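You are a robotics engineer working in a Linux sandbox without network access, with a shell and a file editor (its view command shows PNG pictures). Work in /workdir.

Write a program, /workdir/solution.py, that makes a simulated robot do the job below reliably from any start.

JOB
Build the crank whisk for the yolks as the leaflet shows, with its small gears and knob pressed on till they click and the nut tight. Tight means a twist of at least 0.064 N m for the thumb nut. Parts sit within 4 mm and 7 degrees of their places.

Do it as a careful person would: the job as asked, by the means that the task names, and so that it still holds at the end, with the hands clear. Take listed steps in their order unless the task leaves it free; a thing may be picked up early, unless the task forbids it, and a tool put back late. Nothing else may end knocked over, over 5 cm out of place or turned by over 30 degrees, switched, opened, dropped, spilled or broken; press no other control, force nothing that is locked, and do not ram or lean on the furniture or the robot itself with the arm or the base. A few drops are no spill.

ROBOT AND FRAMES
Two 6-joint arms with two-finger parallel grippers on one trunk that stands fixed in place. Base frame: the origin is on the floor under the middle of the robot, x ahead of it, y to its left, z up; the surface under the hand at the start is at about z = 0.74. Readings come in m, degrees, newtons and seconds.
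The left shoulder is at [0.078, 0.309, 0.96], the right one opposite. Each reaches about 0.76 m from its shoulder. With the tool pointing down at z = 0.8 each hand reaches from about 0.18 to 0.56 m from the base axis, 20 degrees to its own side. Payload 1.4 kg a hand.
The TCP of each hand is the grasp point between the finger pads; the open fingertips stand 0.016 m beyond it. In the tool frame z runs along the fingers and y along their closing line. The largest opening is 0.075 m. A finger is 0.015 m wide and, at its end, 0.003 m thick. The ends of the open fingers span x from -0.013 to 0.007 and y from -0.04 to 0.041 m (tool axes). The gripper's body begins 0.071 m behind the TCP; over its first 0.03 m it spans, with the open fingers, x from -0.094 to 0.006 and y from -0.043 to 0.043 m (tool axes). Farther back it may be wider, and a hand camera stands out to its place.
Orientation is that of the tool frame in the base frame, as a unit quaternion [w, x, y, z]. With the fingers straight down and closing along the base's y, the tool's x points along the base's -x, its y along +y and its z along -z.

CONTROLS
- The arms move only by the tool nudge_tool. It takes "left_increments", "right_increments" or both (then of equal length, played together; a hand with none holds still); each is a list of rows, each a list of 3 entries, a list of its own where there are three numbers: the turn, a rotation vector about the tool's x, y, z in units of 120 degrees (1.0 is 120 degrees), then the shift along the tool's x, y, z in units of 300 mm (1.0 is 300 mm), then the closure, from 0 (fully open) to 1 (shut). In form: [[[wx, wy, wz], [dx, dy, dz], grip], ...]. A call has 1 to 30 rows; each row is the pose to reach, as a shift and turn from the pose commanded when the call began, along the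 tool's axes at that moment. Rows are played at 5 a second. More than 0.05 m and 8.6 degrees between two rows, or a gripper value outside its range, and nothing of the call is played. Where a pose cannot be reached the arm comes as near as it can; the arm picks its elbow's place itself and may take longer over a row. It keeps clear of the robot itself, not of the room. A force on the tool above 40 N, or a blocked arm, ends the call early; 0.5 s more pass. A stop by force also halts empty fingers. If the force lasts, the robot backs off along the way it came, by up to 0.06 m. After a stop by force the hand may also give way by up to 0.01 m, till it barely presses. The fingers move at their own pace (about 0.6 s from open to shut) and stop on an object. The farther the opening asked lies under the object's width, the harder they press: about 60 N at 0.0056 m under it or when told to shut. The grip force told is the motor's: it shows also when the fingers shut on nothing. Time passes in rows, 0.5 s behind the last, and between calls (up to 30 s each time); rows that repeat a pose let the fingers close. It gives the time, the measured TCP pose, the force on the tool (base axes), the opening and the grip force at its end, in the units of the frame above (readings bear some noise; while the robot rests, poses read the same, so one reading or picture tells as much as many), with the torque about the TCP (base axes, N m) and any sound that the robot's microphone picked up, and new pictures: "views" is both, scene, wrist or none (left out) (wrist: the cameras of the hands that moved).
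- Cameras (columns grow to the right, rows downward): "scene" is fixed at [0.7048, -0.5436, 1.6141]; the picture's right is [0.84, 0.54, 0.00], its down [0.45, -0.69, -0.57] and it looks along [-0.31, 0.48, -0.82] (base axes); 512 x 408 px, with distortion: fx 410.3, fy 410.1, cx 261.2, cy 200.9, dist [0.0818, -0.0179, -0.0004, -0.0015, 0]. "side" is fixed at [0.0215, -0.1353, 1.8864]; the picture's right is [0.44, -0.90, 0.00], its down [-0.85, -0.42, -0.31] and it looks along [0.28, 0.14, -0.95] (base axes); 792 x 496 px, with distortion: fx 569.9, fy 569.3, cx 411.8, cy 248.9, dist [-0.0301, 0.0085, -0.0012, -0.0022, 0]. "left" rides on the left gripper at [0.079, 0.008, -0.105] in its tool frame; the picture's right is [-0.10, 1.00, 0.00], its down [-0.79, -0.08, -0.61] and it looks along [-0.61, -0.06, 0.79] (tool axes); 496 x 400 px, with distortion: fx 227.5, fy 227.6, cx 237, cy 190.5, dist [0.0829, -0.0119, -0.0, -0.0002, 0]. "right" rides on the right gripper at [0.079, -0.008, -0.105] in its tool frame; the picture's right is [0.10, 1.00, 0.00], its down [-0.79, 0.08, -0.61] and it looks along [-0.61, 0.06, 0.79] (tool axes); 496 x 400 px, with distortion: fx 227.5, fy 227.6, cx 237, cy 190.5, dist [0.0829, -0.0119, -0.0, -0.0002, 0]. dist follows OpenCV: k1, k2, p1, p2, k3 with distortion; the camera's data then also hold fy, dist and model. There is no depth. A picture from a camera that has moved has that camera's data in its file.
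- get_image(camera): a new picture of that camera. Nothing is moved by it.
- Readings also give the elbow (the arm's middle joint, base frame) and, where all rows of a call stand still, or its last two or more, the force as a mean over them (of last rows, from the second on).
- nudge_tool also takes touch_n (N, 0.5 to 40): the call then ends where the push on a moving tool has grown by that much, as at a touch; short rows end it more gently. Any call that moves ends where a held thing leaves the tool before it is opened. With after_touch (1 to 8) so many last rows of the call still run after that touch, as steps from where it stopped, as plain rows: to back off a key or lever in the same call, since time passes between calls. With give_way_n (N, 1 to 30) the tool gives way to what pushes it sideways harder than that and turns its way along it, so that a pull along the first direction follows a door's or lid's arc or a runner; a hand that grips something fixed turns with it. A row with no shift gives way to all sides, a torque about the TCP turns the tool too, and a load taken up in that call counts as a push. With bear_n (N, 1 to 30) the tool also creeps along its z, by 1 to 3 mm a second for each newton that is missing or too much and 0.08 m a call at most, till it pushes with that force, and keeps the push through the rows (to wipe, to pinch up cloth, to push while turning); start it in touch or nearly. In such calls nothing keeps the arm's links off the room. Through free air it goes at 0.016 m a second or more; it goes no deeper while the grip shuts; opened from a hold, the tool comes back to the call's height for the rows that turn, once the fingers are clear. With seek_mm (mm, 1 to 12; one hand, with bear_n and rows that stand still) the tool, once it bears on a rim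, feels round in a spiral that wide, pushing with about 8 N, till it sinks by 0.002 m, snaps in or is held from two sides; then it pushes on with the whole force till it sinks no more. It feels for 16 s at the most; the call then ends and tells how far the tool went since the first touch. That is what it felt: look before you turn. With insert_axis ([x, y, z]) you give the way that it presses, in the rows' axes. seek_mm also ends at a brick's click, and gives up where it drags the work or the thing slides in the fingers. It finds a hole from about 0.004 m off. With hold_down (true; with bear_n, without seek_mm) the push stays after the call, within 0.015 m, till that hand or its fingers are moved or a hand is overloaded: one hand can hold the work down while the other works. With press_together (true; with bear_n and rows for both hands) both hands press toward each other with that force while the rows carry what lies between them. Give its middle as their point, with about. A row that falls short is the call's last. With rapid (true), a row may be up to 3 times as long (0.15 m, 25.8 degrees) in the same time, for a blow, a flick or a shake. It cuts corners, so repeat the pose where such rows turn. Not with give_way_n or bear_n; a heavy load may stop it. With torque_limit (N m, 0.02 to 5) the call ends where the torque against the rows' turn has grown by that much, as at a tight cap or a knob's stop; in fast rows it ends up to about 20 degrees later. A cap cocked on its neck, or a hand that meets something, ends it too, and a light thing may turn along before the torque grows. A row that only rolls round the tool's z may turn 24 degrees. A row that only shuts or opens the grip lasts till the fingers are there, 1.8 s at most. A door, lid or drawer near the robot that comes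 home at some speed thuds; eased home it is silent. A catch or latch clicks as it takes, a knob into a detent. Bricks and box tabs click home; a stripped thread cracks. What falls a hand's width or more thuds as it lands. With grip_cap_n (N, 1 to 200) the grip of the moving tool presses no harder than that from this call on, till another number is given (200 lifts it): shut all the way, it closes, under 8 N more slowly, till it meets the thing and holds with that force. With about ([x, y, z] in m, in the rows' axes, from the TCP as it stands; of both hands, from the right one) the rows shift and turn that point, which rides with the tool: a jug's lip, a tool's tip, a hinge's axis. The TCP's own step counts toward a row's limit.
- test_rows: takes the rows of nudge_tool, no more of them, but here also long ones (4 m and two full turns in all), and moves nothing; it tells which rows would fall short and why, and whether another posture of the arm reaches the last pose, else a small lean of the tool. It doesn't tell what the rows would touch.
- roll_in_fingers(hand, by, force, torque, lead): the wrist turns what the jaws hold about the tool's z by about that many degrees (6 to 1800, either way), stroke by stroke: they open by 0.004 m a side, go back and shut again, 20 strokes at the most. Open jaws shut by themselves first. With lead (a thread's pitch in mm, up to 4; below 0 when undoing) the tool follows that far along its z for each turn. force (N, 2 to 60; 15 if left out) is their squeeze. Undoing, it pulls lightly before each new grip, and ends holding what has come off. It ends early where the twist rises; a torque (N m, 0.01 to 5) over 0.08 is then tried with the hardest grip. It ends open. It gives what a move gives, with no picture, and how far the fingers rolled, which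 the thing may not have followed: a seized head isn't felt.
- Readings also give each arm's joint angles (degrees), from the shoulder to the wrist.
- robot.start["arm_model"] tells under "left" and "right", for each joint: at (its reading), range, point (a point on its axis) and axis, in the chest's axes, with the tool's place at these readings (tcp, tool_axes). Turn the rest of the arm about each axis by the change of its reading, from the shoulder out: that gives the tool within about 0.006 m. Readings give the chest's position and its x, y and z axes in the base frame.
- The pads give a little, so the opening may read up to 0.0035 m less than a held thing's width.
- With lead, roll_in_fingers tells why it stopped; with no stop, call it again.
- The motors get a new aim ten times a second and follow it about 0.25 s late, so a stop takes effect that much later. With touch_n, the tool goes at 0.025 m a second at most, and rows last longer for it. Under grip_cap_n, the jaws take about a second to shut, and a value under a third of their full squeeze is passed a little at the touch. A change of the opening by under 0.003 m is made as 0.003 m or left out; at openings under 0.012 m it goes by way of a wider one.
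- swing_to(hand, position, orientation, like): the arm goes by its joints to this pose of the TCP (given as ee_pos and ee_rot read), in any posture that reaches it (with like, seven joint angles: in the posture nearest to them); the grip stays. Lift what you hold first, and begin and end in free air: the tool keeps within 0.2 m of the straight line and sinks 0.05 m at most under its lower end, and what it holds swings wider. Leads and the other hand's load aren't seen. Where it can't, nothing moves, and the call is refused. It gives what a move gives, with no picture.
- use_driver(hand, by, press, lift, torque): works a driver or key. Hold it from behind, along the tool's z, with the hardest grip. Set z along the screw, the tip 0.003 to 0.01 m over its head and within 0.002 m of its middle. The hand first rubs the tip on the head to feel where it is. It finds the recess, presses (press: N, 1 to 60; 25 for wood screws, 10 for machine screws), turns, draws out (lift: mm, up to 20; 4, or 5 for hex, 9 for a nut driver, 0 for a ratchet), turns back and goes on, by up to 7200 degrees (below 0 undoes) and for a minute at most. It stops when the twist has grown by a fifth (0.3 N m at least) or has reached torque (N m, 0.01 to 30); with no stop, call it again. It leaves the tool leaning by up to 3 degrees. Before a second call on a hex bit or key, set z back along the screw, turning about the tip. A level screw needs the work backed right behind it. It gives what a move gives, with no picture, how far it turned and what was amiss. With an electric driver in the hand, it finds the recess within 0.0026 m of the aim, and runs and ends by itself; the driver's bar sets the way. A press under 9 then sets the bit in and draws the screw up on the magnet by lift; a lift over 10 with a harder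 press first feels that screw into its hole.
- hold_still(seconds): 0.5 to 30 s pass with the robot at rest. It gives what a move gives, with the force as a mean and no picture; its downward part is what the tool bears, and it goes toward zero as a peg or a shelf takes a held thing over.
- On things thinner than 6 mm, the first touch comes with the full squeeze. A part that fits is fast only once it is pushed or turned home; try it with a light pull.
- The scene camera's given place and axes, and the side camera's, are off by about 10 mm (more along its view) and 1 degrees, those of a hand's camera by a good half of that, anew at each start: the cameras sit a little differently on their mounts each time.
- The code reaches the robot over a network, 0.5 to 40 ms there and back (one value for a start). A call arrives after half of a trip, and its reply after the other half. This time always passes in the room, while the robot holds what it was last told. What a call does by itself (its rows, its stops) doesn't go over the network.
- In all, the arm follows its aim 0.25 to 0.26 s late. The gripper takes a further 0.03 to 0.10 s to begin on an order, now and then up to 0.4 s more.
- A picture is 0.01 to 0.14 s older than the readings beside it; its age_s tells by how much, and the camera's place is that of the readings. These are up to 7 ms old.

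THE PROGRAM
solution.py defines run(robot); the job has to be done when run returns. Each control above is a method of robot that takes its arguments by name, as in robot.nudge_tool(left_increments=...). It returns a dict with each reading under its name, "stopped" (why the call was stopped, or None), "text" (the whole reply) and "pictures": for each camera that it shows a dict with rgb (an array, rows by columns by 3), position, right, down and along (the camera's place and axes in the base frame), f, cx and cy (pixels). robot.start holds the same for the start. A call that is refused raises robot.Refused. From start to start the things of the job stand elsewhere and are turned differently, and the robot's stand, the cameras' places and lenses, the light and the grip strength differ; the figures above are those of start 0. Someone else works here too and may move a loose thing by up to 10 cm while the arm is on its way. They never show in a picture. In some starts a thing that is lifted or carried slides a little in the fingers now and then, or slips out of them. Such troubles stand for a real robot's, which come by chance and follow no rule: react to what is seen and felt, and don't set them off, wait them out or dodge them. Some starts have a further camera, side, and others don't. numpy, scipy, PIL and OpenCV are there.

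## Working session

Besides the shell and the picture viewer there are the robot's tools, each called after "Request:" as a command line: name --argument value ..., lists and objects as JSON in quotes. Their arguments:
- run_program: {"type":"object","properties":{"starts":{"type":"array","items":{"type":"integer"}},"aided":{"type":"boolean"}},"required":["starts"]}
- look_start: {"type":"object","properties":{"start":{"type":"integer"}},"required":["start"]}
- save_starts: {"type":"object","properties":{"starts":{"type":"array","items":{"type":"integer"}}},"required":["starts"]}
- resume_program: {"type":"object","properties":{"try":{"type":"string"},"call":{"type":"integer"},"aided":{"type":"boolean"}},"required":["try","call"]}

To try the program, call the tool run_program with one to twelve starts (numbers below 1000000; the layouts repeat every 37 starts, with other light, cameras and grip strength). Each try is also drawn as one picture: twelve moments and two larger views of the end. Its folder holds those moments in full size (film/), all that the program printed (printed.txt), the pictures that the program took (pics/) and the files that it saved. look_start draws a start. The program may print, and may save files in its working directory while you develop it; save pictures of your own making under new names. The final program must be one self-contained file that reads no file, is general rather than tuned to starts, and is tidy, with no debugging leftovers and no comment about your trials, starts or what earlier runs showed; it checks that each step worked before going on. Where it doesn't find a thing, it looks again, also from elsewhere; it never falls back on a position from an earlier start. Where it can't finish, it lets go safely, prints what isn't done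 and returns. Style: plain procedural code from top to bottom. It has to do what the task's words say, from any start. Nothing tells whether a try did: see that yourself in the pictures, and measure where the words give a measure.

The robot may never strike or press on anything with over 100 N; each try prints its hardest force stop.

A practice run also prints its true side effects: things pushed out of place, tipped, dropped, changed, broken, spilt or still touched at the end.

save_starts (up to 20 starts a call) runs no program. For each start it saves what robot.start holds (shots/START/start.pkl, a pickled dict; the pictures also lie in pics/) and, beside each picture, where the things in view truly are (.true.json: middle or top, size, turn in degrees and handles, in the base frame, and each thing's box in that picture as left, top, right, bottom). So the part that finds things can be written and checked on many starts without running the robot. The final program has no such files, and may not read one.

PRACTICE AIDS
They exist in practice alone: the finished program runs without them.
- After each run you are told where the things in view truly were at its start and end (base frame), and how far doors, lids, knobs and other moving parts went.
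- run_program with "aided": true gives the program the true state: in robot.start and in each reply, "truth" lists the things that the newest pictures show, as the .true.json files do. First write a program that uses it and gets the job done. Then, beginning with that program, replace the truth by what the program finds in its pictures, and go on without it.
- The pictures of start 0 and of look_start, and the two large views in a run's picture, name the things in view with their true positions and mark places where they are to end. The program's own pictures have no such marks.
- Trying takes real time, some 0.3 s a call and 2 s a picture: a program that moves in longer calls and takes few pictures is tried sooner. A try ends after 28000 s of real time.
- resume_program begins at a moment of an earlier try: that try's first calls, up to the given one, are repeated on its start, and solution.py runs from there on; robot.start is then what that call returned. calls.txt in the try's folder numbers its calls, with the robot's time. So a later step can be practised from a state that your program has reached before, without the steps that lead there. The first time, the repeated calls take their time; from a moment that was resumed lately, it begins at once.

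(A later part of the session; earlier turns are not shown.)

```bash
cd /workdir && cat src/l_nut.py src/m_job.py src/zdev.py
```

```text
def spun(start, degrees, turned=0.0):
    """A tool pose on the nut, turned clockwise round it, and lowered as far as the nut sinks when it is turned so far."""
    R, axis = yaw_turn(-degrees), place(start, NUT_FOOT)
    return frame(R, axis - R @ axis - UP * PITCH * min(turned, THREAD) / 360) @ start


def free_arc(hand, start, nut):
    """How many degrees back and on the tool can turn round the nut."""
    ends = []
    for way in (-1, 1):
        poses = np.array([spun(start, way * angle, turned) for angle in range(5, 225, 5) for turned in (0, THREAD)])
        q = joints_for(hand, poses)
        free = (joint_margin(q) > 1) & (np.abs(q[:, 5]) < JOINT_HIGH[5] - 0.05) & (body_room(hand, q) > 0.01)
        free &= ball_room(*arm_balls(hand, q), obstacles(), 0.01) > 0.005
        free &= hand_room(poses, HAND_BALLS, obstacles(nut)) > 0.005
        ends.append(way * 5 * (np.cumprod(free).sum() // 2))
    return ends


def nut_grip(nut, foot):
    """The hand and the tool pose for the longest strokes round a nut whose foot is at some place, and their arc."""
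    options = []
    for hand in SIDE:
        for lean in (0, 6, -6, 12, -12, 20, -20):
            turns = np.array([tool_turn(yaw, lean) for yaw in range(0, 360, 10)])
            poses = frame(turns, foot - turns @ NUT_FOOT)
            costs = with_leeway(pose_costs(hand, poses, opening("nut"), 0.025, obstacles(nut)), 2)
            if np.isfinite(costs).any():
                first, last = free_arc(hand, poses[costs.argmin()], nut)
                merit = np.log(last - first + 1) - abs(lean) / 14 + 0.3 * WORLD["failures"] * WORLD["random"].random()
                options += [(merit, hand, poses[costs.argmin()], first, last)] * int(last - first >= 40)
    if not options:
        raise Trouble("there is no room to turn the nut")
    note("nut grip", [(o[1][0], round(angle_between(o[2][:3, 2], -UP)), o[3], o[4], round(o[0], 2)) for o in options])  #dev
    return max(options, key=lambda option: option[0])[1:]


def twist_felt(hand):
    """The torque against a clockwise turn, as a mean over some readings."""
    twists = []
    for _ in range(4):
        take_readings(WORLD["robot"].hold_still(seconds=0.5), hand)
        twists.append(ARMS[hand]["twist"])
    return np.mean(twists)


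def angle_of(hand, start, near):
    """How many degrees the tool has turned clockwise from a pose, given about how many it is."""
    return near + wrap(heading(start[:2, 1]) - heading(tool(hand)[:2, 1]) - near)


def tighten(hand, start, angles, turned, enough):
    """Bear down hard, so that the lid keeps still, and twist on through some angles till the torque is enough.
    True if it got so. The twist is then taken off, without turning the nut back."""
    for angle in angles:
        press(hand, [spun(start, angle, turned)], NUT_FOOT, 2.5 * NUT_PUSH)
        twist = twist_felt(hand)
        note("  tighten", angle, angle_of(hand, start, angle), twist, enough, nut_truth())  #dev
        if twist > enough:
            break
    press(hand, [spun(start, angle_of(hand, start, angle), turned)], NUT_FOOT, 2.5 * NUT_PUSH)
    return twist > enough


def release_nut(hand, pose):
    press(hand, [pose], NUT_FOOT, 0)
    set_grip(hand, grip_for(opening("nut")), grip_cap_n=200)


def grip_nut(hand, pose):
    """Take the nut where it sits on its stud, softly at first."""
    width = HANDLING["nut"]["width"] / 1000
    settle(hand, pose, 0.0008)
    shut_on(hand, width, grip_cap_n=15)
    set_grip(hand, 1.0, grip_cap_n=200)
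    note("  grip nut", 1000 * (tool(hand) - pose)[:3, 3], 1000 * ARMS[hand]["gap"])  #dev
    if abs(ARMS[hand]["gap"] - width) > 0.004 or np.linalg.norm((tool(hand) - pose)[:3, 3]) > 0.007:
        raise Trouble("the nut is not between the fingers")


def run_down(hand, nut, start, first, last):
    """Turn the nut stroke by stroke, pushing down to keep the whisk still. True once it is tight: it has met
    its stop, with NUT_TWIST more torque than it took while it ran freely."""
    arm, angle, stops, running = ARMS[hand], 0.0, 0, [0.035]
    for strokes in range(200):
        turned = nut["turned"]
        if turned > THREAD + 1080 or last - first < 20:
            break
        if angle > last - 4 or not strokes:
            release_nut(hand, spun(start, angle, turned))
            drive(hand, joints_for(hand, np.array([spun(start, a, turned) for a in np.r_[angle:first:-6, first]])), free=False)
            angle = first = angle_of(hand, start, (angle + first) / 2) + 3 if arm["barred"] else first
            grip_nut(hand, spun(start, angle, turned))
        press(hand, [spun(start, angle, turned)], NUT_FOOT, NUT_PUSH)
        step = np.clip((THREAD - 30 - turned) / 24, 1, 6)
        turns = step * np.arange(1, 1 + np.clip((last - angle + 2) // step, 1, 24))
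        poses = np.array([spun(start, angle + t, turned + t) for t in turns])
        way = joints_for(hand, poses)
        push = np.array([push_lead(hand, q, place(M, NUT_FOOT), NUT_PUSH) for q, M in zip(way, poses)])
        stopped = drive(hand, way, push, free=False, rest=0, torque_limit=0.1)["stopped"]
        reached, tight = angle + turns[-1], False
        note("  turn", round(turned), round(angle), round(angle_of(hand, start, reached)), arm["twist"], round(1000 * (tool(hand) - start)[2, 3], 1), stopped, nut_truth())  #dev
        if arm["barred"] and not stopped:
            reached = last = angle_of(hand, start, reached)
        elif stopped or THREAD - 5 < turned + turns[-1] < THREAD + 60:
            stops += 1
            reached = angle_of(hand, start, reached)
            angles = np.arange(reached, max(min(reached + 9, last + 2), reached + 2.5), 0.6)
            enough = np.mean(running) + max(NUT_TWIST - 0.01 * max(stops - 7, 0), 0.075)
            tight = tighten(hand, start, angles, turned + reached - angle, enough)
            reached = angle_of(hand, start, reached)
        elif turned + turns[-1] < THREAD - 90:
            stops, running = 0, running + [arm["twist"]]
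        angle, nut["turned"] = reached, turned + reached - angle
        if tight:
            note("  screwed", nut["turned"], arm["twist"], nut_truth())  #dev
            return True
    return False


def nut_height(nut, lid):
    """How far the nut is seen to sit over the end of its thread."""
    if not any(sight_part(nut, lid) for _ in range(3)):
        raise Lost("the nut is not to be seen on its stud")
    return (inverse(lid["pose"]) @ nut["pose"])[2, 3] - 0.0675


def screw_down():
    """Screw the nut tight from wherever it sits on its stud."""
    nut, lid = built("nut")[0], built("lid")[0]
    turned = THREAD - 360 * nut_height(nut, lid) / PITCH
    if abs(nut.setdefault("turned", 0.0) - turned) > 720:
        nut["turned"] = np.clip(turned, 0, THREAD - 60)
    hand, start, first, last = nut_grip(nut, place(lid["pose"], in_mm(*POST, 67.5)[:3, 3]) + UP * PITCH * THREAD / 360)
    if not (park(OTHER[hand]) or park(hand) and park(OTHER[hand])):
        raise Trouble("the other arm cannot make way")
    set_grip(hand, grip_for(opening("nut")))
    go_to(hand, shifted(start, UP * 0.025))
    if not lower(hand, spun(start, 0, nut["turned"]), (0.012, 0)):
        raise Trouble("the fingers do not get round the nut")
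    try:
        tight = run_down(hand, nut, start, first, last)
    finally:
        release_nut(hand, spun(start, angle_of(hand, start, (first + last) / 2), nut["turned"]))
        nut["pose"] = lid["pose"] @ in_mm(*POST, 67.5 + 1000 * PITCH * max(THREAD - nut["turned"], 0) / 360)
        lift(hand, 0.04)
    if not tight or nut_height(nut, lid) > 0.002:
        raise Trouble("the nut is not tight")


# The leaflet's steps: each part, the part that bears it, and its seat on that one.
STEPS = [("beater", "bowl", in_mm(*at, 7)) for at in SOCKETS] + [("lid", "bowl", in_mm(0, 0, 78))] \
    + [("small gear", "lid", in_mm(*at, 15.5)) for at in SOCKETS] \
    + [("drive gear", "lid", in_mm(*POST, 15)), ("cover", "lid", in_mm(0, 0, 15)),
       ("crank", "lid", in_mm(*POST, 51.5, CRANK_TURN)), ("nut", "lid", in_mm(*POST, 73.5)),
       ("knob", "crank", in_mm(58.1, 0, 3.3))]
CLICKING = ("small gear", "knob")


def stand_bowl():
    """Find the bowl, and move it if it is not in a good place for the work. Beaters that stand in it ride along."""
    for _ in range(6):
        bowl = loose("bowl")
        views = inspect(bowl)
        if views:
            plan = plan_bowl(bowl) if not bowl.get("shifts") and WORLD["failures"] < 5 else None
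            if plan is None:
                bowl["level"] = level_at(bowl["pose"][None, :3, 3])[0]
                for beater in built("beater"):
                    beater.update(pose=bowl["pose"] @ beater["seat"], level=bowl["level"] + beater["seat"][2, 3])
                return
            hand, grasp, pose = plan
            if room_for(bowl, pose):
                pick(hand, bowl, grasp, views)
                put(hand, pose)
                bowl["shifts"] = 1
    raise Trouble("the bowl is not to be seen")


def give_up_place():
    """Count the bowl as loose again if it is still open and has got too far away to turn the nut in. True if so."""
    bowl = built("bowl")[0]
    post = place(bowl["pose"], np.r_[POST, 0] / 1000)
    if built("lid") or min(reach_of(hand, post) for hand in SIDE) < 0.445:
        return False
    for beater in built("beater"):
        beater["pose"] = shifted(beater["pose"], -UP)
    del bowl["level"]
    bowl["shifts"] = 0
    return True


def seen_seated(thing, base, seat):
    """Whether close pictures show a part right in its seat; it is looked at from new sides while they don't.
    A part that does not show there at all counts as missing again."""
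    seen = False
    for _ in range(3):
        if sight_part(thing, base):
            seen = True
            if (np.abs(seat_error(thing, base, seat)) < (3.5, 3, 7, 6)).all():
                return True
    if not seen:
        forget(thing)
        raise Trouble(f"the {thing['kind']} is gone from its seat")
    return False


def place_part(kind, base, seat):
    """Bring a part into its seat and let it go there."""
    held = [hand for hand in SIDE if ARMS[hand]["held"] is not None]
    if kind == "knob" and not held:
        square("crank", [(0.045, 0, -0.007), (0.035, 0, -0.007)], 0.0075, 10)
    hand = held[0] if held else fetch(kind, base["pose"] @ seat)
    thing = ARMS[hand]["held"]
    line_up(hand, base, seat)
    checkpoint("over " + kind)  #dev
    WORLD["clicked"] = False
    for spread in (0.002, 0.0035):
        aim(hand, base, seat)
        if insert(hand, base, seat, spread) < 3:
            break
    else:
        raise Trouble(f"the {kind} does not go into its seat")
    upright = angle_between(tool(hand)[:3, 2], -UP) < 38
    if kind in CLICKING and not click_home(hand, ARMS[hand]["hold"][:3, 3], 36 if upright else 8):
        raise Trouble(f"the {kind} has missed its seat")
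    let_go(hand)
    thing.update(level=base["level"] + seat[2, 3], seat=seat)
    lift(hand, 0.04)


def seated(kind, seat):
    """The part that is in a seat, or None."""
    return next((thing for thing in built(kind) if np.array_equal(thing["seat"], seat)), None)


def fit_part(kind, bearer, seat):
    """One step of the leaflet: place a part unless it is there already, press it home if it is to click, and check it."""
    if not built("bowl"):
        stand_bowl()
    base = built(bearer)[0]
    WORLD["step"] = kind, base, seat
    if seated(kind, seat) is None:
        place_part(kind, base, seat)
    thing = seated(kind, seat)
    home = seen_seated(thing, base, seat)
    for _ in range(2):
        if kind in CLICKING and not WORLD["clicked"]:
            tamp(thing)
            home = seen_seated(thing, base, seat)
    note("check", kind, home, seat_error(thing, base, seat))  #dev
    if not home or (kind in CLICKING and not WORLD["clicked"]):
        WORLD["undone"].append(f"the {kind} may not be home")


def back_off(hand):
    """Lift a hand clear of what it may touch. If it has lost a part, returns its kind and where that was."""
    arm, loss = ARMS[hand], None
    play_rows(hand, [arm["aim"]], [arm["grip"]])
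    thing = arm["held"]
    if thing is not None and not still_held(hand):
        loss = thing["kind"], spot_of(thing["kind"], tool(hand) @ arm["hold"])
        let_go(hand)
        forget(thing)
    if posture_room(hand, arm["q"][None], other=False)[0] < 0.02:
        lift(hand, 0.05)
    return loss


def recover(trouble):
    """Get the hands free and clear after a step has gone wrong, and look for what was lost."""
    losses = [back_off(hand) for hand in SIDE]
    if isinstance(trouble, Lost) and (find_whisk() < 0.02 or not give_up_place()) and not built("nut"):
        return
    for hand in SIDE:
        if ARMS[hand]["held"] is not None:
            put_aside(hand)
    for loss in filter(None, losses):
        seek(*loss)
    if "place" in WORLD:
        recheck(WORLD.pop("place"), 0.03, age=60)


def attempt(step, *arguments):
    """Do a step, recovering and trying again where it goes wrong. False if it cannot be done."""
    trouble = None
    for WORLD["failures"] in range(12):
        try:
            if trouble is not None:
                recover(trouble)
            step(*arguments)
            return True
        except Exception as error:
            trouble = error
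            note("TROUBLE", error, [l.split(", in ")[-1] for l in traceback.format_exc().split("\n") if "File" in l])  #dev
            if not isinstance(error, Trouble): note("CRASH", traceback.format_exc())  #dev
    WORLD["undone"].append(str(trouble))
    return False


def finish():
    """Leave both hands empty and clear of the work."""
    for hand in ("left", "right", "left"):
        for set_free in (put_aside, put_aside, put_here):
            try:
                back_off(hand)
                if ARMS[hand]["held"] is not None:
                    set_free(hand)
                park(hand)
                break
            except Exception as error:
                WORLD["undone"].append(str(error))


def run(robot):
    robot = Counted(robot)  #dev
    begin(robot)
    steps = list(STEPS)
    if attempt(survey):
        steps = steps[max(len(built()) - 1, 0):]  #dev
        while steps and (steps[0][0] != "knob" or attempt(screw_down)) and attempt(fit_part, *steps[0]):
            steps = [step for step in STEPS if seated(step[0], step[2]) is None]
            checkpoint("before " + (steps[0][0] if steps else "end"))  #dev
    if steps:
        WORLD["undone"].append("not fitted: " + ", ".join(step[0] for step in steps))
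    else:
        attempt(square, "crank", [(0.0581, 0, 0.026)], 0.0124, 3)
        attempt(square, "cover", [(0, 0.025, 0.025)], 0.017, 3.5)
        attempt(square, "lid", [(-0.118, 0, 0.014), (-0.1, 0, 0.014)], 0.0107, 2)
    finish()
    for line in WORLD["undone"]:
        print("Not done:", line)
    judge()  #dev


# ---- dev helpers
import pickle, time, json, os, glob, traceback
np.set_printoptions(precision=2, suppress=True, linewidth=200, legacy='1.25')
DEV = dict(calls=0, n=0, t0=time.time())
STD = ['time_s', 'chest position', 'chest axes'] + [h + '_' + k for h in SIDE for k in ('ee_pos', 'ee_rot', 'force', 'wrist_torque', 'finger_gap', 'finger_force', 'joint angles', 'elbow', 'mean force')]
class Counted:
    def __init__(s, r): s.r = r; s.start = r.start; s.Refused = r.Refused
    def __getattr__(s, k):
        f = getattr(s.r, k)
        def g(**a):
            DEV['calls'] += 1; r = f(**a); DEV['time'] = r.get('time_s', 0)
            if 'truth' in r: DEV['truth'] = r['truth']
            odd = [l for l in r['text'].split('\n') if l.split(':')[0] not in STD and 'joints allow' not in l and 'stops so far' not in l]
            if odd and k not in ('get_image', 'test_rows'): note('  >', k[:5], ' | '.join(odd)[:400])
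            return r
        return g
def note(*a):
    with open('log.txt', 'a') as f: print(f"[{DEV['calls']} {time.process_time():.0f}s]", *[round(float(x), 3) if isinstance(x, (float, np.floating)) else x for x in a], file=f)
def slim(V): return [{k: x for k, x in v.items() if k not in ('features', 'matches', 'fields', 'clear')} for v in V]
def keep_survey(V, misfit):
    note('survey', len(V), misfit); tr = WORLD['robot'].start.get('truth')
    if tr is None: return
    for t in WORLD['robot'].get_image(camera='scene')['truth']:
        if not any(u['name'] == t['name'] and np.linalg.norm(np.subtract(u['centre'], t['centre'])) < .01 for u in tr): tr.append(t)
    pickle.dump((slim(V), tr, {h: (ARMS[h]['errors'], ARMS[h]['mount']) for h in SIDE}), open('survey.pkl', 'wb'))
def checkpoint(tag):
    W = {k: v for k, v in WORLD.items() if k not in ('robot', 'reply', 'trees')}
    pickle.dump((W, ARMS, DEV.get('time')), open(f"ck_{DEV['calls']}.pkl", 'wb')); note('CHECKPOINT', tag)
def restore(robot):
    """After resume_program: load the checkpoint named in /workdir/ck.txt (try call)."""
    if robot.start.get('time_s', 9) < 5: return False
    run, call = open('/workdir/ck.txt').read().split()
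    W, A, T = pickle.load(open(f'/workdir/runs/{run}/ck_{call}.pkl', 'rb'))
    WORLD.update(W); ARMS.update(A); [t.setdefault('level', TABLE) for t in W['things'] if t.get('built')]; [(a.setdefault('barred', False), a.setdefault('trail', [a['q']])) for a in A.values()]; DEV['calls'] = int(call); note('restored', run, call); return True
def virt(v, P, size, px=300, gamma=.75):
    eye = v['camera'][:3, 3]; d = unit(P - eye); r = unit(np.cross(d, UP)); dn = np.cross(d, r); a = (np.arange(px) - px / 2 + .5) * size / px
    uv = project(v, P + a[None, :, None] * r + a[:, None, None] * dn).astype(np.float32)
    im = cv2.remap(v['rgb'], uv, None, cv2.INTER_CUBIC); im = (255 * (im / 255) ** gamma).astype(np.uint8)
    def to(Q):
        X = np.asarray(Q) - eye; X = X / (X @ d)[..., None] * np.linalg.norm(P - eye); return np.stack([X @ r, X @ dn], -1) * px / size + px / 2 - .5
    return im, to
def snap(tag, views, items, centre=None, size=None):
    """Save the views, with the edges of (kind, pose) items drawn in, and the data."""
    DEV['n'] += 1; name = f"s{DEV['calls']:04d}_{tag.replace(' ', '')}"; ims = []
    centre = spot_of(*items[0]) if centre is None else centre; size = size or max(.07, 1.3 * np.ptp(SKINS[items[0][0]], axis=0).max())
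    for v in views:
        im, to = virt(v, centre, size); raw = im.copy()
        for (kind, pose), col in zip(items, [(255, 0, 255), (255, 255, 0), (0, 255, 0)]):
            P, _ = part_edges(SHAPES[kind], pose, v, [(SHAPES[k], M) for k, M in items if M is not pose]); P = P[sample(v['clear'], project(v, P)) > .99]
            for p in to(P): cv2.circle(im, tuple(int(c) for c in np.round(p * 8)), 6, col, -1, cv2.LINE_AA, 3)
        cv2.putText(im, name[1:] + ' ' + v['hand'][0], (3, 12), 0, .4, (255, 255, 0)); ims += [raw, im]
    cv2.imwrite(name + '.jpg', np.concatenate(ims, 1)[..., ::-1])
    V = [dict({k: x for k, x in v.items() if k != 'fields'}, clear=v['clear'].astype(np.uint8), rgb=cv2.imencode('.png', v['rgb'])[1]) for v in views]
    import gzip; pickle.dump((V, items, WORLD['things'], WORLD['table'], DEV.get('truth')), gzip.open(name + '.pgz', 'wb', 1))
def weigh(hand, last):
    arm = ARMS[hand]; kind = arm['held']['kind']; u = load_lead(hand, last) / HANDLING[kind]['mass'] / FRICTION
    d = (last - arm['q'] + arm['sag'] + load_lead(hand, last)) / FRICTION
    with open('mass.txt', 'a') as f: print(DEV['calls'], kind, round(u @ d / (u @ u), 3), round(1 / np.linalg.norm(u), 3), np.degrees(last - arm['q']), np.degrees(arm['sag']), file=f)
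def nut_truth(always=False):
    if not (DEV.get('nut') or always): return ''
    return [(t['name'][:7], t['yaw']) for t in WORLD['robot'].get_image(camera='scene').get('truth', []) if t['name'][:7] in ('thumb n', 'crank a', 'beating', 'gear li', 'gear co')]
def judge():
    """Truth of the finished whisk in the lid's frame."""
    tr = []
    for cam in ('scene', 'left', 'right'):
        for t in WORLD['robot'].get_image(camera=cam).get('truth', []):
            if not any(u['name'] == t['name'] and u['centre'] == t['centre'] for u in tr): tr.append(t)
    B = [t for t in tr if t['name'] == 'beating bowl']
    if not B: return
    M = inverse(frame(yaw_turn(B[0]['yaw']), np.array(B[0]['centre']) - (0, 0, .044)))
    note('JUDGE', *[(t['name'].split()[-1][:5], *(1000 * place(M, t['centre'])).round().astype(int).tolist(), int(wrap(t['yaw'] - B[0]['yaw'])), t['tilt']) for t in tr if 'board' not in t['name'] and 'leaf' not in t['name'] and t is not B[0]])
DEV['nut'] = os.path.exists('/workdir/nut.txt')
_survey = survey
def survey():
    if not restore(WORLD['robot']): _survey(); checkpoint('survey')
```

```bash
cd /workdir && W=200 ./L 043_start100 1370 | head -150; ls runs/043_start100/*.pkl
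```

```text
== 043_start100
[1370 620s] base lid 0.905 [-0.43 -0.39 0.13] [[1.3, 0.8, -0.5], [-0.9, -1.0, -0.4]]
[1370 620s] sight crank 1.26 [0.13 25.15 51.31]
[1370 620s] check crank True [0.2 -0.19 0.21 -0.21]
[1370 620s] CHECKPOINT before nut
[1378 621s] inspect nut [0.85, 0.87] trust 0.865 moved [-2.04 -0.66 2.59] tilt 1.628
[1378 623s] plan nut right direct 2.792 cost 2.792 lean 36 take 0.707 own 1.517 
[1382 624s] in sight 1.0
[1382 624s] hover nut 1.085 [1.16 -0.08 -0.05]
[1391 624s] gripped nut gap 25.1 50.0 off [0.39 -0.05 -0.26]
[1405 627s] base lid 0.808 [0.64 2.01 -0.31] [[0.2, -0.8, 0.6], [-0.3, -0.8, -1.2]]
[1405 628s] hold nut 0.85 [2.52 0.71 -0.82 1.01 -0.98 0.53]
[1405 628s] room [23.85 20.72] [7.81] 0.694
[1415 628s] CHECKPOINT over nut
[1425 631s] base lid 0.823 [-0.25 -0.45 0.35] [[0.3, -0.1, 0.9], [0.1, -1.2, -1.3]]
[1425 631s] hold nut 0.813 [0.52 -0.18 0.07 0.13 0.27 -0.09]
[1425 631s] change [0.13 0.04 -0.32 -0.32 0.05 -0.35]
[1439 632s] sink -1.5 6.661 [1.7 2.21]
[1451 632s] sink -2.339 6.548 [2.52 1.96]
[1465 632s] sink -2.452 6.513 [2.1 2.99]
[1477 632s] sink -2.487 6.635 [2.99 1.93]
[1489 632s] sink -2.365 6.597 [1.86 2.62]
[1503 632s] sink -2.403 6.726 [2. 2.17]
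[1515 632s] sink -2.274 6.48 [1.69 2.69]
[1521 632s] sink -1.894 6.307 [2.19 2.48]
[1527 632s] sink -2.1 6.473 [2.3 2.4]
[1533 632s] sink -2.495 6.711 [1.49 1.99]
[1539 635s] base lid 0.769 [-0.16 0.25 -0.37] [[0.3, -0.6, 0.5], [0.2, -0.2, -0.8]]
[1539 636s] hold nut 0.815 [-0.39 0.14 -0.21 -0.3 0.4 0.22]
[1539 636s] insert error [5.96 5.43 0.54 0. ]
[1549 639s] base lid 0.798 [0.03 -0.68 0.32] [[0.1, 1.0, 0.5], [0.4, -1.0, -1.0]]
[1549 640s] hold nut 0.773 [0.68 -0.7 -0.22 -0.01 0.2 0.01]
[1549 640s] change [0.05 -0.29 -0.21 -0.15 0.14 -0.32]
[1561 640s] sink -1.5 6.747 [2.07 2.9 ]
[1571 640s] sink -2.253 6.562 [2.99 2.76]
[1585 640s] sink -2.438 6.662 [1.83 2.06]
[1601 640s] sink -6.338 5.643 [0.16 -0.57]
[1611 640s] sink -3.357 6.985 [2.36 2.94]
[1625 640s] sink -2.015 6.436 [2. 3.38]
[1637 640s] sink -2.564 6.752 [1.87 2.28]
[1643 641s] sink -1.776 7.266 [2.83 0.96]
[1649 641s] sink -2.056 6.865 [2.52 1.26]
[1655 641s] sink -2.671 6.798 [2.82 1.14]
[1661 644s] base lid 0.822 [0.53 0.92 -0.05] [[-0.6, -0.1, 1.1], [0.0, -0.6, -1.1]]
[1661 645s] hold nut 0.787 [-0.29 0.09 0.68 -0.11 1.08 0.08]
[1661 645s] insert error [6.19 5.66 0.67 0. ]
[1661 645s] TROUBLE the nut does not go into its seat ['attempt', 'fit_part', 'place_part']
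[1673 645s] put nut [-0.09 0.25 0.94] gap 24.8
[1683 647s] inspect nut [1.05, 0.93] trust 1.045 moved [1.84 1.65 -0.9 ] tilt 0.016
[1691 648s] inspect knob [1.12, 1.13] trust 1.127 moved [1.29 0.65 -0.09] tilt 82.326
[1699 649s] inspect nut [1.14, 1.14] trust 1.14 moved [0.04 0.37 -0.03] tilt 0.008
[1699 653s] plan nut right direct 3.312 cost 3.312 lean 36 take 0.704 own 2.021 
[1707 653s] in sight 0.775
[1707 653s] hover nut 0.904 [0.51 -0.05 0.96]
[1720 653s] gripped nut gap 23.2 51.1 off [0.77 0.15 2.02]
[1728 657s] base lid 0.864 [-0.52 0.1 -0.22] [[0.2, -0.3, 0.2], [0.1, -1.1, -1.1]]
[1728 657s] hold nut 0.861 [-0.32 0. -4.32 -0.05 -4.17 0.51]
[1728 657s] room [10.36 4.18] [8.95] 104.597
[1742 657s] CHECKPOINT over nut
[1752 661s] base lid 0.849 [0.05 -0.34 0.22] [[0.6, 0.8, 0.7], [0.3, -0.7, -1.4]]
[1752 661s] hold nut 0.799 [1.3 -0.51 -0.27 1.3 -0.18 2.19]
[1752 661s] change [-0.49 -0.93 -0.42 0.18 -0.05 -2.76]
[1762 664s] base lid 0.8 [-0.72 0.47 -0.24] [[-0.1, -0.3, 0.8], [0.1, -0.3, -0.7]]
[1762 665s] hold nut 0.873 [-0.45 0.25 0.21 0.62 0.27 -0.39]
[1762 665s] change [0.86 0.06 0.03 -0.68 -0.39 0.24]
[1776 665s] sink -1.5 7.576 [-0.72 1.24]
[1790 665s] sink -1.424 7.627 [-2.84 0.67]
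[1804 665s] sink -1.373 7.732 [-1.93 1.79]
[1818 665s] sink -1.268 7.127 [-0.58 -1.44]
[1832 665s] sink -1.873 7.037 [-2.36 -1.38]
[1846 666s] sink -1.963 7.232 [-0.9 -0.6]
[1860 666s] sink -1.768 7.19 [-0.99 -0.5 ]
[1866 666s] sink -5.754 2.63 [-2.76 -4.86]
[1868 666s] sink 1.649 1.649 [-3.37 -7.5 ]
[1874 669s] base lid 0.837 [-0.44 -0.95 -1.12] [[0.2, -0.5, 0.2], [-0.2, -2.3, -1.4]]
[1874 669s] hold nut 0.796 [-0.97 0.65 0.47 0.1 0.88 -0.06]
[1874 669s] insert error [1.01 0.8 0.47 0. ]
[1881 670s] BARRED right [-13. 23. -48. -1. -0. -27.] 0.06 0.503 right hand would fall short: row 4, 5, 6, 7, 8, 9, 10, 11, 12, 13, 14, 15 (row 4: joint 4 at its end (1 is at the shoulder); short by 0
[1883 670s] BARRED right [-12. 32. -67. 8. -0. -26.] 0.034 0.501 right hand would fall short: row 1, 2, 3, 4, 5, 6, 7, 8, 9, 10, 11 (row 1: joint 4 at its end (1 is at the shoulder); short by 0.025 m 
[1887 670s] BARRED right [-12. 32. -67. 8. -0. -26.] 0.034 0.502 right hand would fall short: row 1, 2, 3, 4, 5, 6, 7, 8, 9, 10, 11 (row 1: joint 4 at its end (1 is at the shoulder); short by 0.026 m 
[1889 670s] BARRED right [-12. 32. -67. 8. -0. -26.] 0.034 0.502 right hand would fall short: row 1, 2, 3, 4, 5, 6, 7, 8, 9, 10, 11 (row 1: joint 4 at its end (1 is at the shoulder); short by 0.025 m 
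[1896 673s] base lid 0.802 [-1.19 -2.14 0.25] [[-0.2, 0.3, -1.2], [0.5, -0.4, -0.7]]
[1896 673s] sight nut 1.069 [-1.3 25.66 74.07]
[1896 674s] check nut True [1.46 0.57 0.09 0. ]
[1896 674s] CHECKPOINT before knob
[1904 677s] base lid 0.696 [-0.46 0.25 0.28] [[0.1, -0.2, -0.3], [0.7, -0.7, -0.7]]
[1904 677s] sight nut 1.138 [-1.14 26.04 73.67]
[1904 678s] nut grip [('l', 0, -20, 210, 5.44), ('l', 6, -110, 115, 4.99), ('l', 6, -5, 55, 3.68), ('l', 12, -105, 110, 4.52), ('l', 12, -5, 40, 2.97), ('l', 20, -100, 105, 3.9), ('l', 20, -35, 5, 2.2
[1905 678s] BARRED right [-12. 32. -67. 8. -0. -26.] 0.034 0.387 right hand would fall short: row 1, 2, 3, 4, 5, 6, 7, 8, 9, 10, 11 (row 1: joint 4 at its end (1 is at the shoulder); short by 0.025 m 
[1907 678s] BARRED right [-12. 32. -67. 8. -0. -26.] 0.034 0.387 right hand would fall short: row 1, 2, 3, 4, 5, 6, 7, 8, 9, 10, 11 (row 1: joint 4 at its end (1 is at the shoulder); short by 0.025 m 
[1913 678s] BARRED right [-12. 32. -67. 8. -0. -26.] 0.034 0.502 right hand would fall short: row 1, 2, 3, 4, 5, 6, 7, 8, 9, 10, 11 (row 1: joint 4 at its end (1 is at the shoulder); short by 0.025 m 
[1915 678s] BARRED right [-12. 32. -67. 8. -0. -26.] 0.034 0.502 right hand would fall short: row 1, 2, 3, 4, 5, 6, 7, 8, 9, 10, 11 (row 1: joint 4 at its end (1 is at the shoulder); short by 0.025 m 
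[1916 678s] TROUBLE the other arm cannot make way ['attempt', 'screw_down']
[1924 681s] base lid 0.901 [0.26 -1.02 -0.55] [[0.2, 0.6, -0.8], [0.4, -0.8, -0.4]]
[1924 681s] sight nut 1.086 [-1.11 25.29 73.91]
[1924 681s] nut grip [('l', 0, -20, 210, 5.69), ('l', 6, -110, 115, 5.18), ('l', 6, -5, 55, 3.78), ('l', 12, -105, 110, 4.75), ('l', 12, -5, 40, 3.11), ('l', 20, -100, 105, 4.11), ('l', 20, -35, 5, 2.
[1925 681s] BARRED right [-12. 32. -67. 8. -0. -26.] 0.034 0.312 right hand would fall short: row 1, 2, 3, 4, 5, 6, 7, 8, 9, 10, 11 (row 1: joint 4 at its end (1 is at the shoulder); short by 0.025 m 
[1927 682s] BARRED right [-12. 32. -67. 8. -0. -26.] 0.034 0.312 right hand would fall short: row 1, 2, 3, 4, 5, 6, 7, 8, 9, 10, 11 (row 1: joint 4 at its end (1 is at the shoulder); short by 0.025 m 
[1931 682s] BARRED right [-12. 32. -67. 8. -0. -26.] 0.034 0.502 right hand would fall short: row 1, 2, 3, 4, 5, 6, 7, 8, 9, 10, 11 (row 1: joint 4 at its end (1 is at the shoulder); short by 0.025 m 
[1933 682s] BARRED right [-12. 32. -67. 8. -0. -26.] 0.034 0.502 right hand would fall short: row 1, 2, 3, 4, 5, 6, 7, 8, 9, 10, 11 (row 1: joint 4 at its end (1 is at the shoulder); short by 0.025 m 
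[1934 682s] TROUBLE the other arm cannot make way ['attempt', 'screw_down']
[1944 685s] base lid 0.778 [0.45 0.67 -0.62] [[0.4, 0.6, -0.8], [0.6, 0.3, -0.4]]
[1944 685s] sight nut 1.164 [-1.2 26.44 73.45]
[1944 685s] nut grip [('l', 0, -20, 210, 5.64), ('l', 6, -110, 115, 5.36), ('l', 6, -5, 55, 4.12), ('l', 12, -105, 110, 4.55), ('l', 12, -5, 40, 3.29), ('l', 20, -100, 105, 4.14), ('l', 20, -35, 5, 2.
[1945 685s] BARRED right [-12. 32. -67. 8. -0. -26.] 0.034 0.401 right hand would fall short: row 1, 2, 3, 4, 5, 6, 7, 8, 9, 10, 11 (row 1: joint 4 at its end (1 is at the shoulder); short by 0.025 m 
[1947 685s] BARRED right [-12. 32. -67. 8. -0. -26.] 0.034 0.401 right hand would fall short: row 1, 2, 3, 4, 5, 6, 7, 8, 9, 10, 11 (row 1: joint 4 at its end (1 is at the shoulder); short by 0.025 m 
[1953 685s] BARRED right [-12. 32. -67. 8. -0. -26.] 0.034 0.502 right hand would fall short: row 1, 2, 3, 4, 5, 6, 7, 8, 9, 10, 11 (row 1: joint 4 at its end (1 is at the shoulder); short by 0.025 m 
[1955 685s] BARRED right [-12. 32. -67. 8. -0. -26.] 0.034 0.502 right hand would fall short: row 1, 2, 3, 4, 5, 6, 7, 8, 9, 10, 11 (row 1: joint 4 at its end (1 is at the shoulder); short by 0.025 m 
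[1956 685s] TROUBLE the other arm cannot make way ['attempt', 'screw_down']
[1964 689s] base lid 0.906 [0.32 -0.12 0.63] [[-0.3, -0.1, -0.7], [0.3, 0.0, -1.2]]
[1964 689s] sight nut 1.082 [-0.91 25.42 74.29]
[1964 690s] nut grip [('l', 0, -20, 210, 6.1), ('l', 6, -110, 115, 5.63), ('l', 6, -5, 55, 4.26), ('l', 12, -105, 110, 4.85), ('l', 12, -5, 40, 3.32), ('l', 20, -100, 105, 3.93), ('l', 20, -35, 5, 2.3
[1965 690s] BARRED right [-12. 32. -67. 8. -0. -26.] 0.034 0.253 right hand would fall short: row 1, 2, 3, 4, 5, 6, 7, 8, 9, 10, 11 (row 1: joint 4 at its end (1 is at the shoulder); short by 0.025 m 
[1967 690s] BARRED right [-12. 32. -67. 8. -0. -26.] 0.034 0.253 right hand would fall short: row 1, 2, 3, 4, 5, 6, 7, 8, 9, 10, 11 (row 1: joint 4 at its end (1 is at the shoulder); short by 0.025 m 
[1971 690s] BARRED right [-12. 32. -67. 8. -0. -26.] 0.034 0.502 right hand would fall short: row 1, 2, 3, 4, 5, 6, 7, 8, 9, 10, 11 (row 1: joint 4 at its end (1 is at the shoulder); short by 0.025 m 
[1973 690s] BARRED right [-12. 32. -67. 8. -0. -26.] 0.034 0.502 right hand would fall short: row 1, 2, 3, 4, 5, 6, 7, 8, 9, 10, 11 (row 1: joint 4 at its end (1 is at the shoulder); short by 0.025 m 
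[1974 690s] TROUBLE the other arm cannot make way ['attempt', 'screw_down']
[1984 693s] base lid 0.858 [-0.14 0.03 0.08] [[-0.4, -0.2, -0.7], [-1.3, -1.4, 0.2]]
[1984 694s] sight nut 1.13 [-1.17 25.34 74.18]
[1984 694s] nut grip [('l', 0, -20, 210, 5.81), ('l', 6, -110, 115, 6.11), ('l', 6, -5, 55, 4.19), ('l', 12, -105, 110, 4.95), ('l', 12, -5, 40, 4.03), ('l', 20, -100, 105, 4.76), ('l', 20, -35, 5, 3.
[1985 694s] BARRED right [-12. 32. -67. 8. -0. -26.] 0.034 0.269 right hand would fall short: row 1, 2, 3, 4, 5, 6, 7, 8, 9, 10, 11 (row 1: joint 4 at its end (1 is at the shoulder); short by 0.025 m 
[1987 694s] BARRED right [-12. 32. -67. 8. -0. -26.] 0.034 0.269 right hand would fall short: row 1, 2, 3, 4, 5, 6, 7, 8, 9, 10, 11 (row 1: joint 4 at its end (1 is at the shoulder); short by 0.025 m 
[1991 694s] BARRED right [-12. 32. -67. 8. -0. -26.] 0.034 0.502 right hand would fall short: row 1, 2, 3, 4, 5, 6, 7, 8, 9, 10, 11 (row 1: joint 4 at its end (1 is at the shoulder); short by 0.025 m 
[1993 694s] BARRED right [-12. 32. -67. 8. -0. -26.] 0.034 0.502 right hand would fall short: row 1, 2, 3, 4, 5, 6, 7, 8, 9, 10, 11 (row 1: joint 4 at its end (1 is at the shoulder); short by 0.025 m 
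[1994 694s] TROUBLE the other arm cannot make way ['attempt', 'screw_down']
[2002 698s] base lid 0.93 [-0.26 -0.57 -0.02] [[0.5, 1.0, -1.0], [0.5, -0.5, -0.5]]
[2002 698s] sight nut 1.029 [-0.49 25.44 74.45]
[2002 698s] nut grip [('l', 0, -20, 210, 5.85), ('l', 6, -110, 115, 6.09), ('l', 6, -5, 55, 4.26), ('l', 12, -105, 110, 5.71), ('l', 12, -5, 40, 2.98), ('l', 20, -100, 105, 4.26), ('l', 20, -35, 5, 2.
[2003 698s] BARRED right [-12. 32. -67. 8. -0. -26.] 0.034 0.304 right hand would fall short: row 1, 2, 3, 4, 5, 6, 7, 8, 9, 10, 11 (row 1: joint 4 at its end (1 is at the shoulder); short by 0.025 m 
[2005 698s] BARRED right [-12. 32. -67. 8. -0. -26.] 0.034 0.304 right hand would fall short: row 1, 2, 3, 4, 5, 6, 7, 8, 9, 10, 11 (row 1: joint 4 at its end (1 is at the shoulder); short by 0.025 m 
[2009 698s] BARRED right [-12. 32. -67. 8. -0. -26.] 0.034 0.502 right hand would fall short: row 1, 2, 3, 4, 5, 6, 7, 8, 9, 10, 11 (row 1: joint 4 at its end (1 is at the shoulder); short by 0.025 m 
[2011 698s] BARRED right [-12. 32. -67. 8. -0. -26.] 0.034 0.502 right hand would fall short: row 1, 2, 3, 4, 5, 6, 7, 8, 9, 10, 11 (row 1: joint 4 at its end (1 is at the shoulder); short by 0.025 m 
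[2012 699s] TROUBLE the other arm cannot make way ['attempt', 'screw_down']
[2022 702s] base lid 0.819 [-0.08 0.84 0.87] [[-0.3, -0.4, -0.1], [0.4, 0.0, 0.1]]
[2022 702s] sight nut 1.053 [-0.68 25.73 73.23]
[2022 703s] nut grip [('l', 0, -20, 210, 7.1), ('l', 6, -110, 115, 5.12), ('l', 6, -5, 55, 4.62), ('l', 12, -105, 110, 4.73), ('l', 12, -5, 40, 4.19), ('l', 20, -100, 105, 5.09), ('l', 20, -35, 5, 4.0
[2023 703s] BARRED right [-12. 32. -67. 8. -0. -26.] 0.034 0.403 right hand would fall short: row 1, 2, 3, 4, 5, 6, 7, 8, 9, 10, 11 (row 1: joint 4 at its end (1 is at the shoulder); short by 0.025 m 
[2025 703s] BARRED right [-12. 32. -67. 8. 0. -26.] 0.034 0.404 right hand would fall short: row 1, 2, 3, 4, 5, 6, 7, 8, 9, 10, 11 (row 1: joint 4 at its end (1 is at the shoulder); short by 0.025 m a
[2031 703s] BARRED right [-12. 32. -67. 8. 0. -26.] 0.034 0.502 right hand would fall short: row 1, 2, 3, 4, 5, 6, 7, 8, 9, 10, 11 (row 1: joint 4 at its end (1 is at the shoulder); short by 0.025 m a
[2033 703s] BARRED right [-12. 32. -67. 8. 0. -26.] 0.034 0.502 right hand would fall short: row 1, 2, 3, 4, 5, 6, 7, 8, 9, 10, 11 (row 1: joint 4 at its end (1 is at the shoulder); short by 0.025 m a
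[2034 703s] TROUBLE the other arm cannot make way ['attempt', 'screw_down']
[2042 706s] base lid 0.914 [0.69 -0.13 -1.03] [[0.0, -0.1, -0.9], [0.2, -0.2, -0.7]]
[2042 706s] sight nut 1.083 [-0.75 25.73 73.96]
[2042 707s] nut grip [('l', 0, -20, 210, 5.76), ('l', 6, -110, 115, 6.83), ('l', 6, -5, 55, 5.68), ('l', 12, -105, 110, 4.66), ('l', 12, -5, 40, 2.98), ('l', 20, -100, 105, 4.18), ('l', 20, -35, 5, 3.
[2043 707s] BARRED right [-12. 32. -67. 8. 0. -26.] 0.034 0.263 right hand would fall short: row 1, 2, 3, 4, 5, 6, 7, 8, 9, 10, 11 (row 1: joint 4 at its end (1 is at the shoulder); short by 0.025 m a
[2045 707s] BARRED right [-12. 32. -67. 8. 0. -26.] 0.034 0.263 right hand would fall short: row 1, 2, 3, 4, 5, 6, 7, 8, 9, 10, 11 (row 1: joint 4 at its end (1 is at the shoulder); short by 0.025 m a
[2049 707s] BARRED right [-12. 32. -67. 8. 0. -26.] 0.034 0.503 right hand would fall short: row 1, 2, 3, 4, 5, 6, 7, 8, 9, 10, 11 (row 1: joint 4 at its end (1 is at the shoulder); short by 0.025 m a
[2051 707s] BARRED right [-12. 32. -67. 8. 0. -26.] 0.034 0.503 right hand would fall short: row 1, 2, 3, 4, 5, 6, 7, 8, 9, 10, 11 (row 1: joint 4 at its end (1 is at the shoulder); short by 0.025 m a
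[2052 707s] TROUBLE the other arm cannot make way ['attempt', 'screw_down']
[2060 711s] base lid 0.84 [-0.77 -0.34 0.36] [[0.0, 0.9, -0.9], [0.2, -0.2, -0.4]]
runs/043_start100/ck_1004.pkl
runs/043_start100/ck_1047.pkl
runs/043_start100/ck_1117.pkl
runs/043_start100/ck_1239.pkl
runs/043_start100/ck_1283.pkl
runs/043_start100/ck_1326.pkl
runs/043_start100/ck_1370.pkl
runs/043_start100/ck_1415.pkl
runs/043_start100/ck_1742.pkl
runs/043_start100/ck_1896.pkl
runs/043_start100/ck_293.pkl
runs/043_start100/ck_401.pkl
runs/043_start100/ck_465.pkl
runs/043_start100/ck_652.pkl
runs/043_start100/ck_704.pkl
runs/043_start100/ck_749.pkl
runs/043_start100/ck_803.pkl
runs/043_start100/ck_842.pkl
runs/043_start100/ck_886.pkl
runs/043_start100/ck_929.pkl
runs/043_start100/survey.pkl
```

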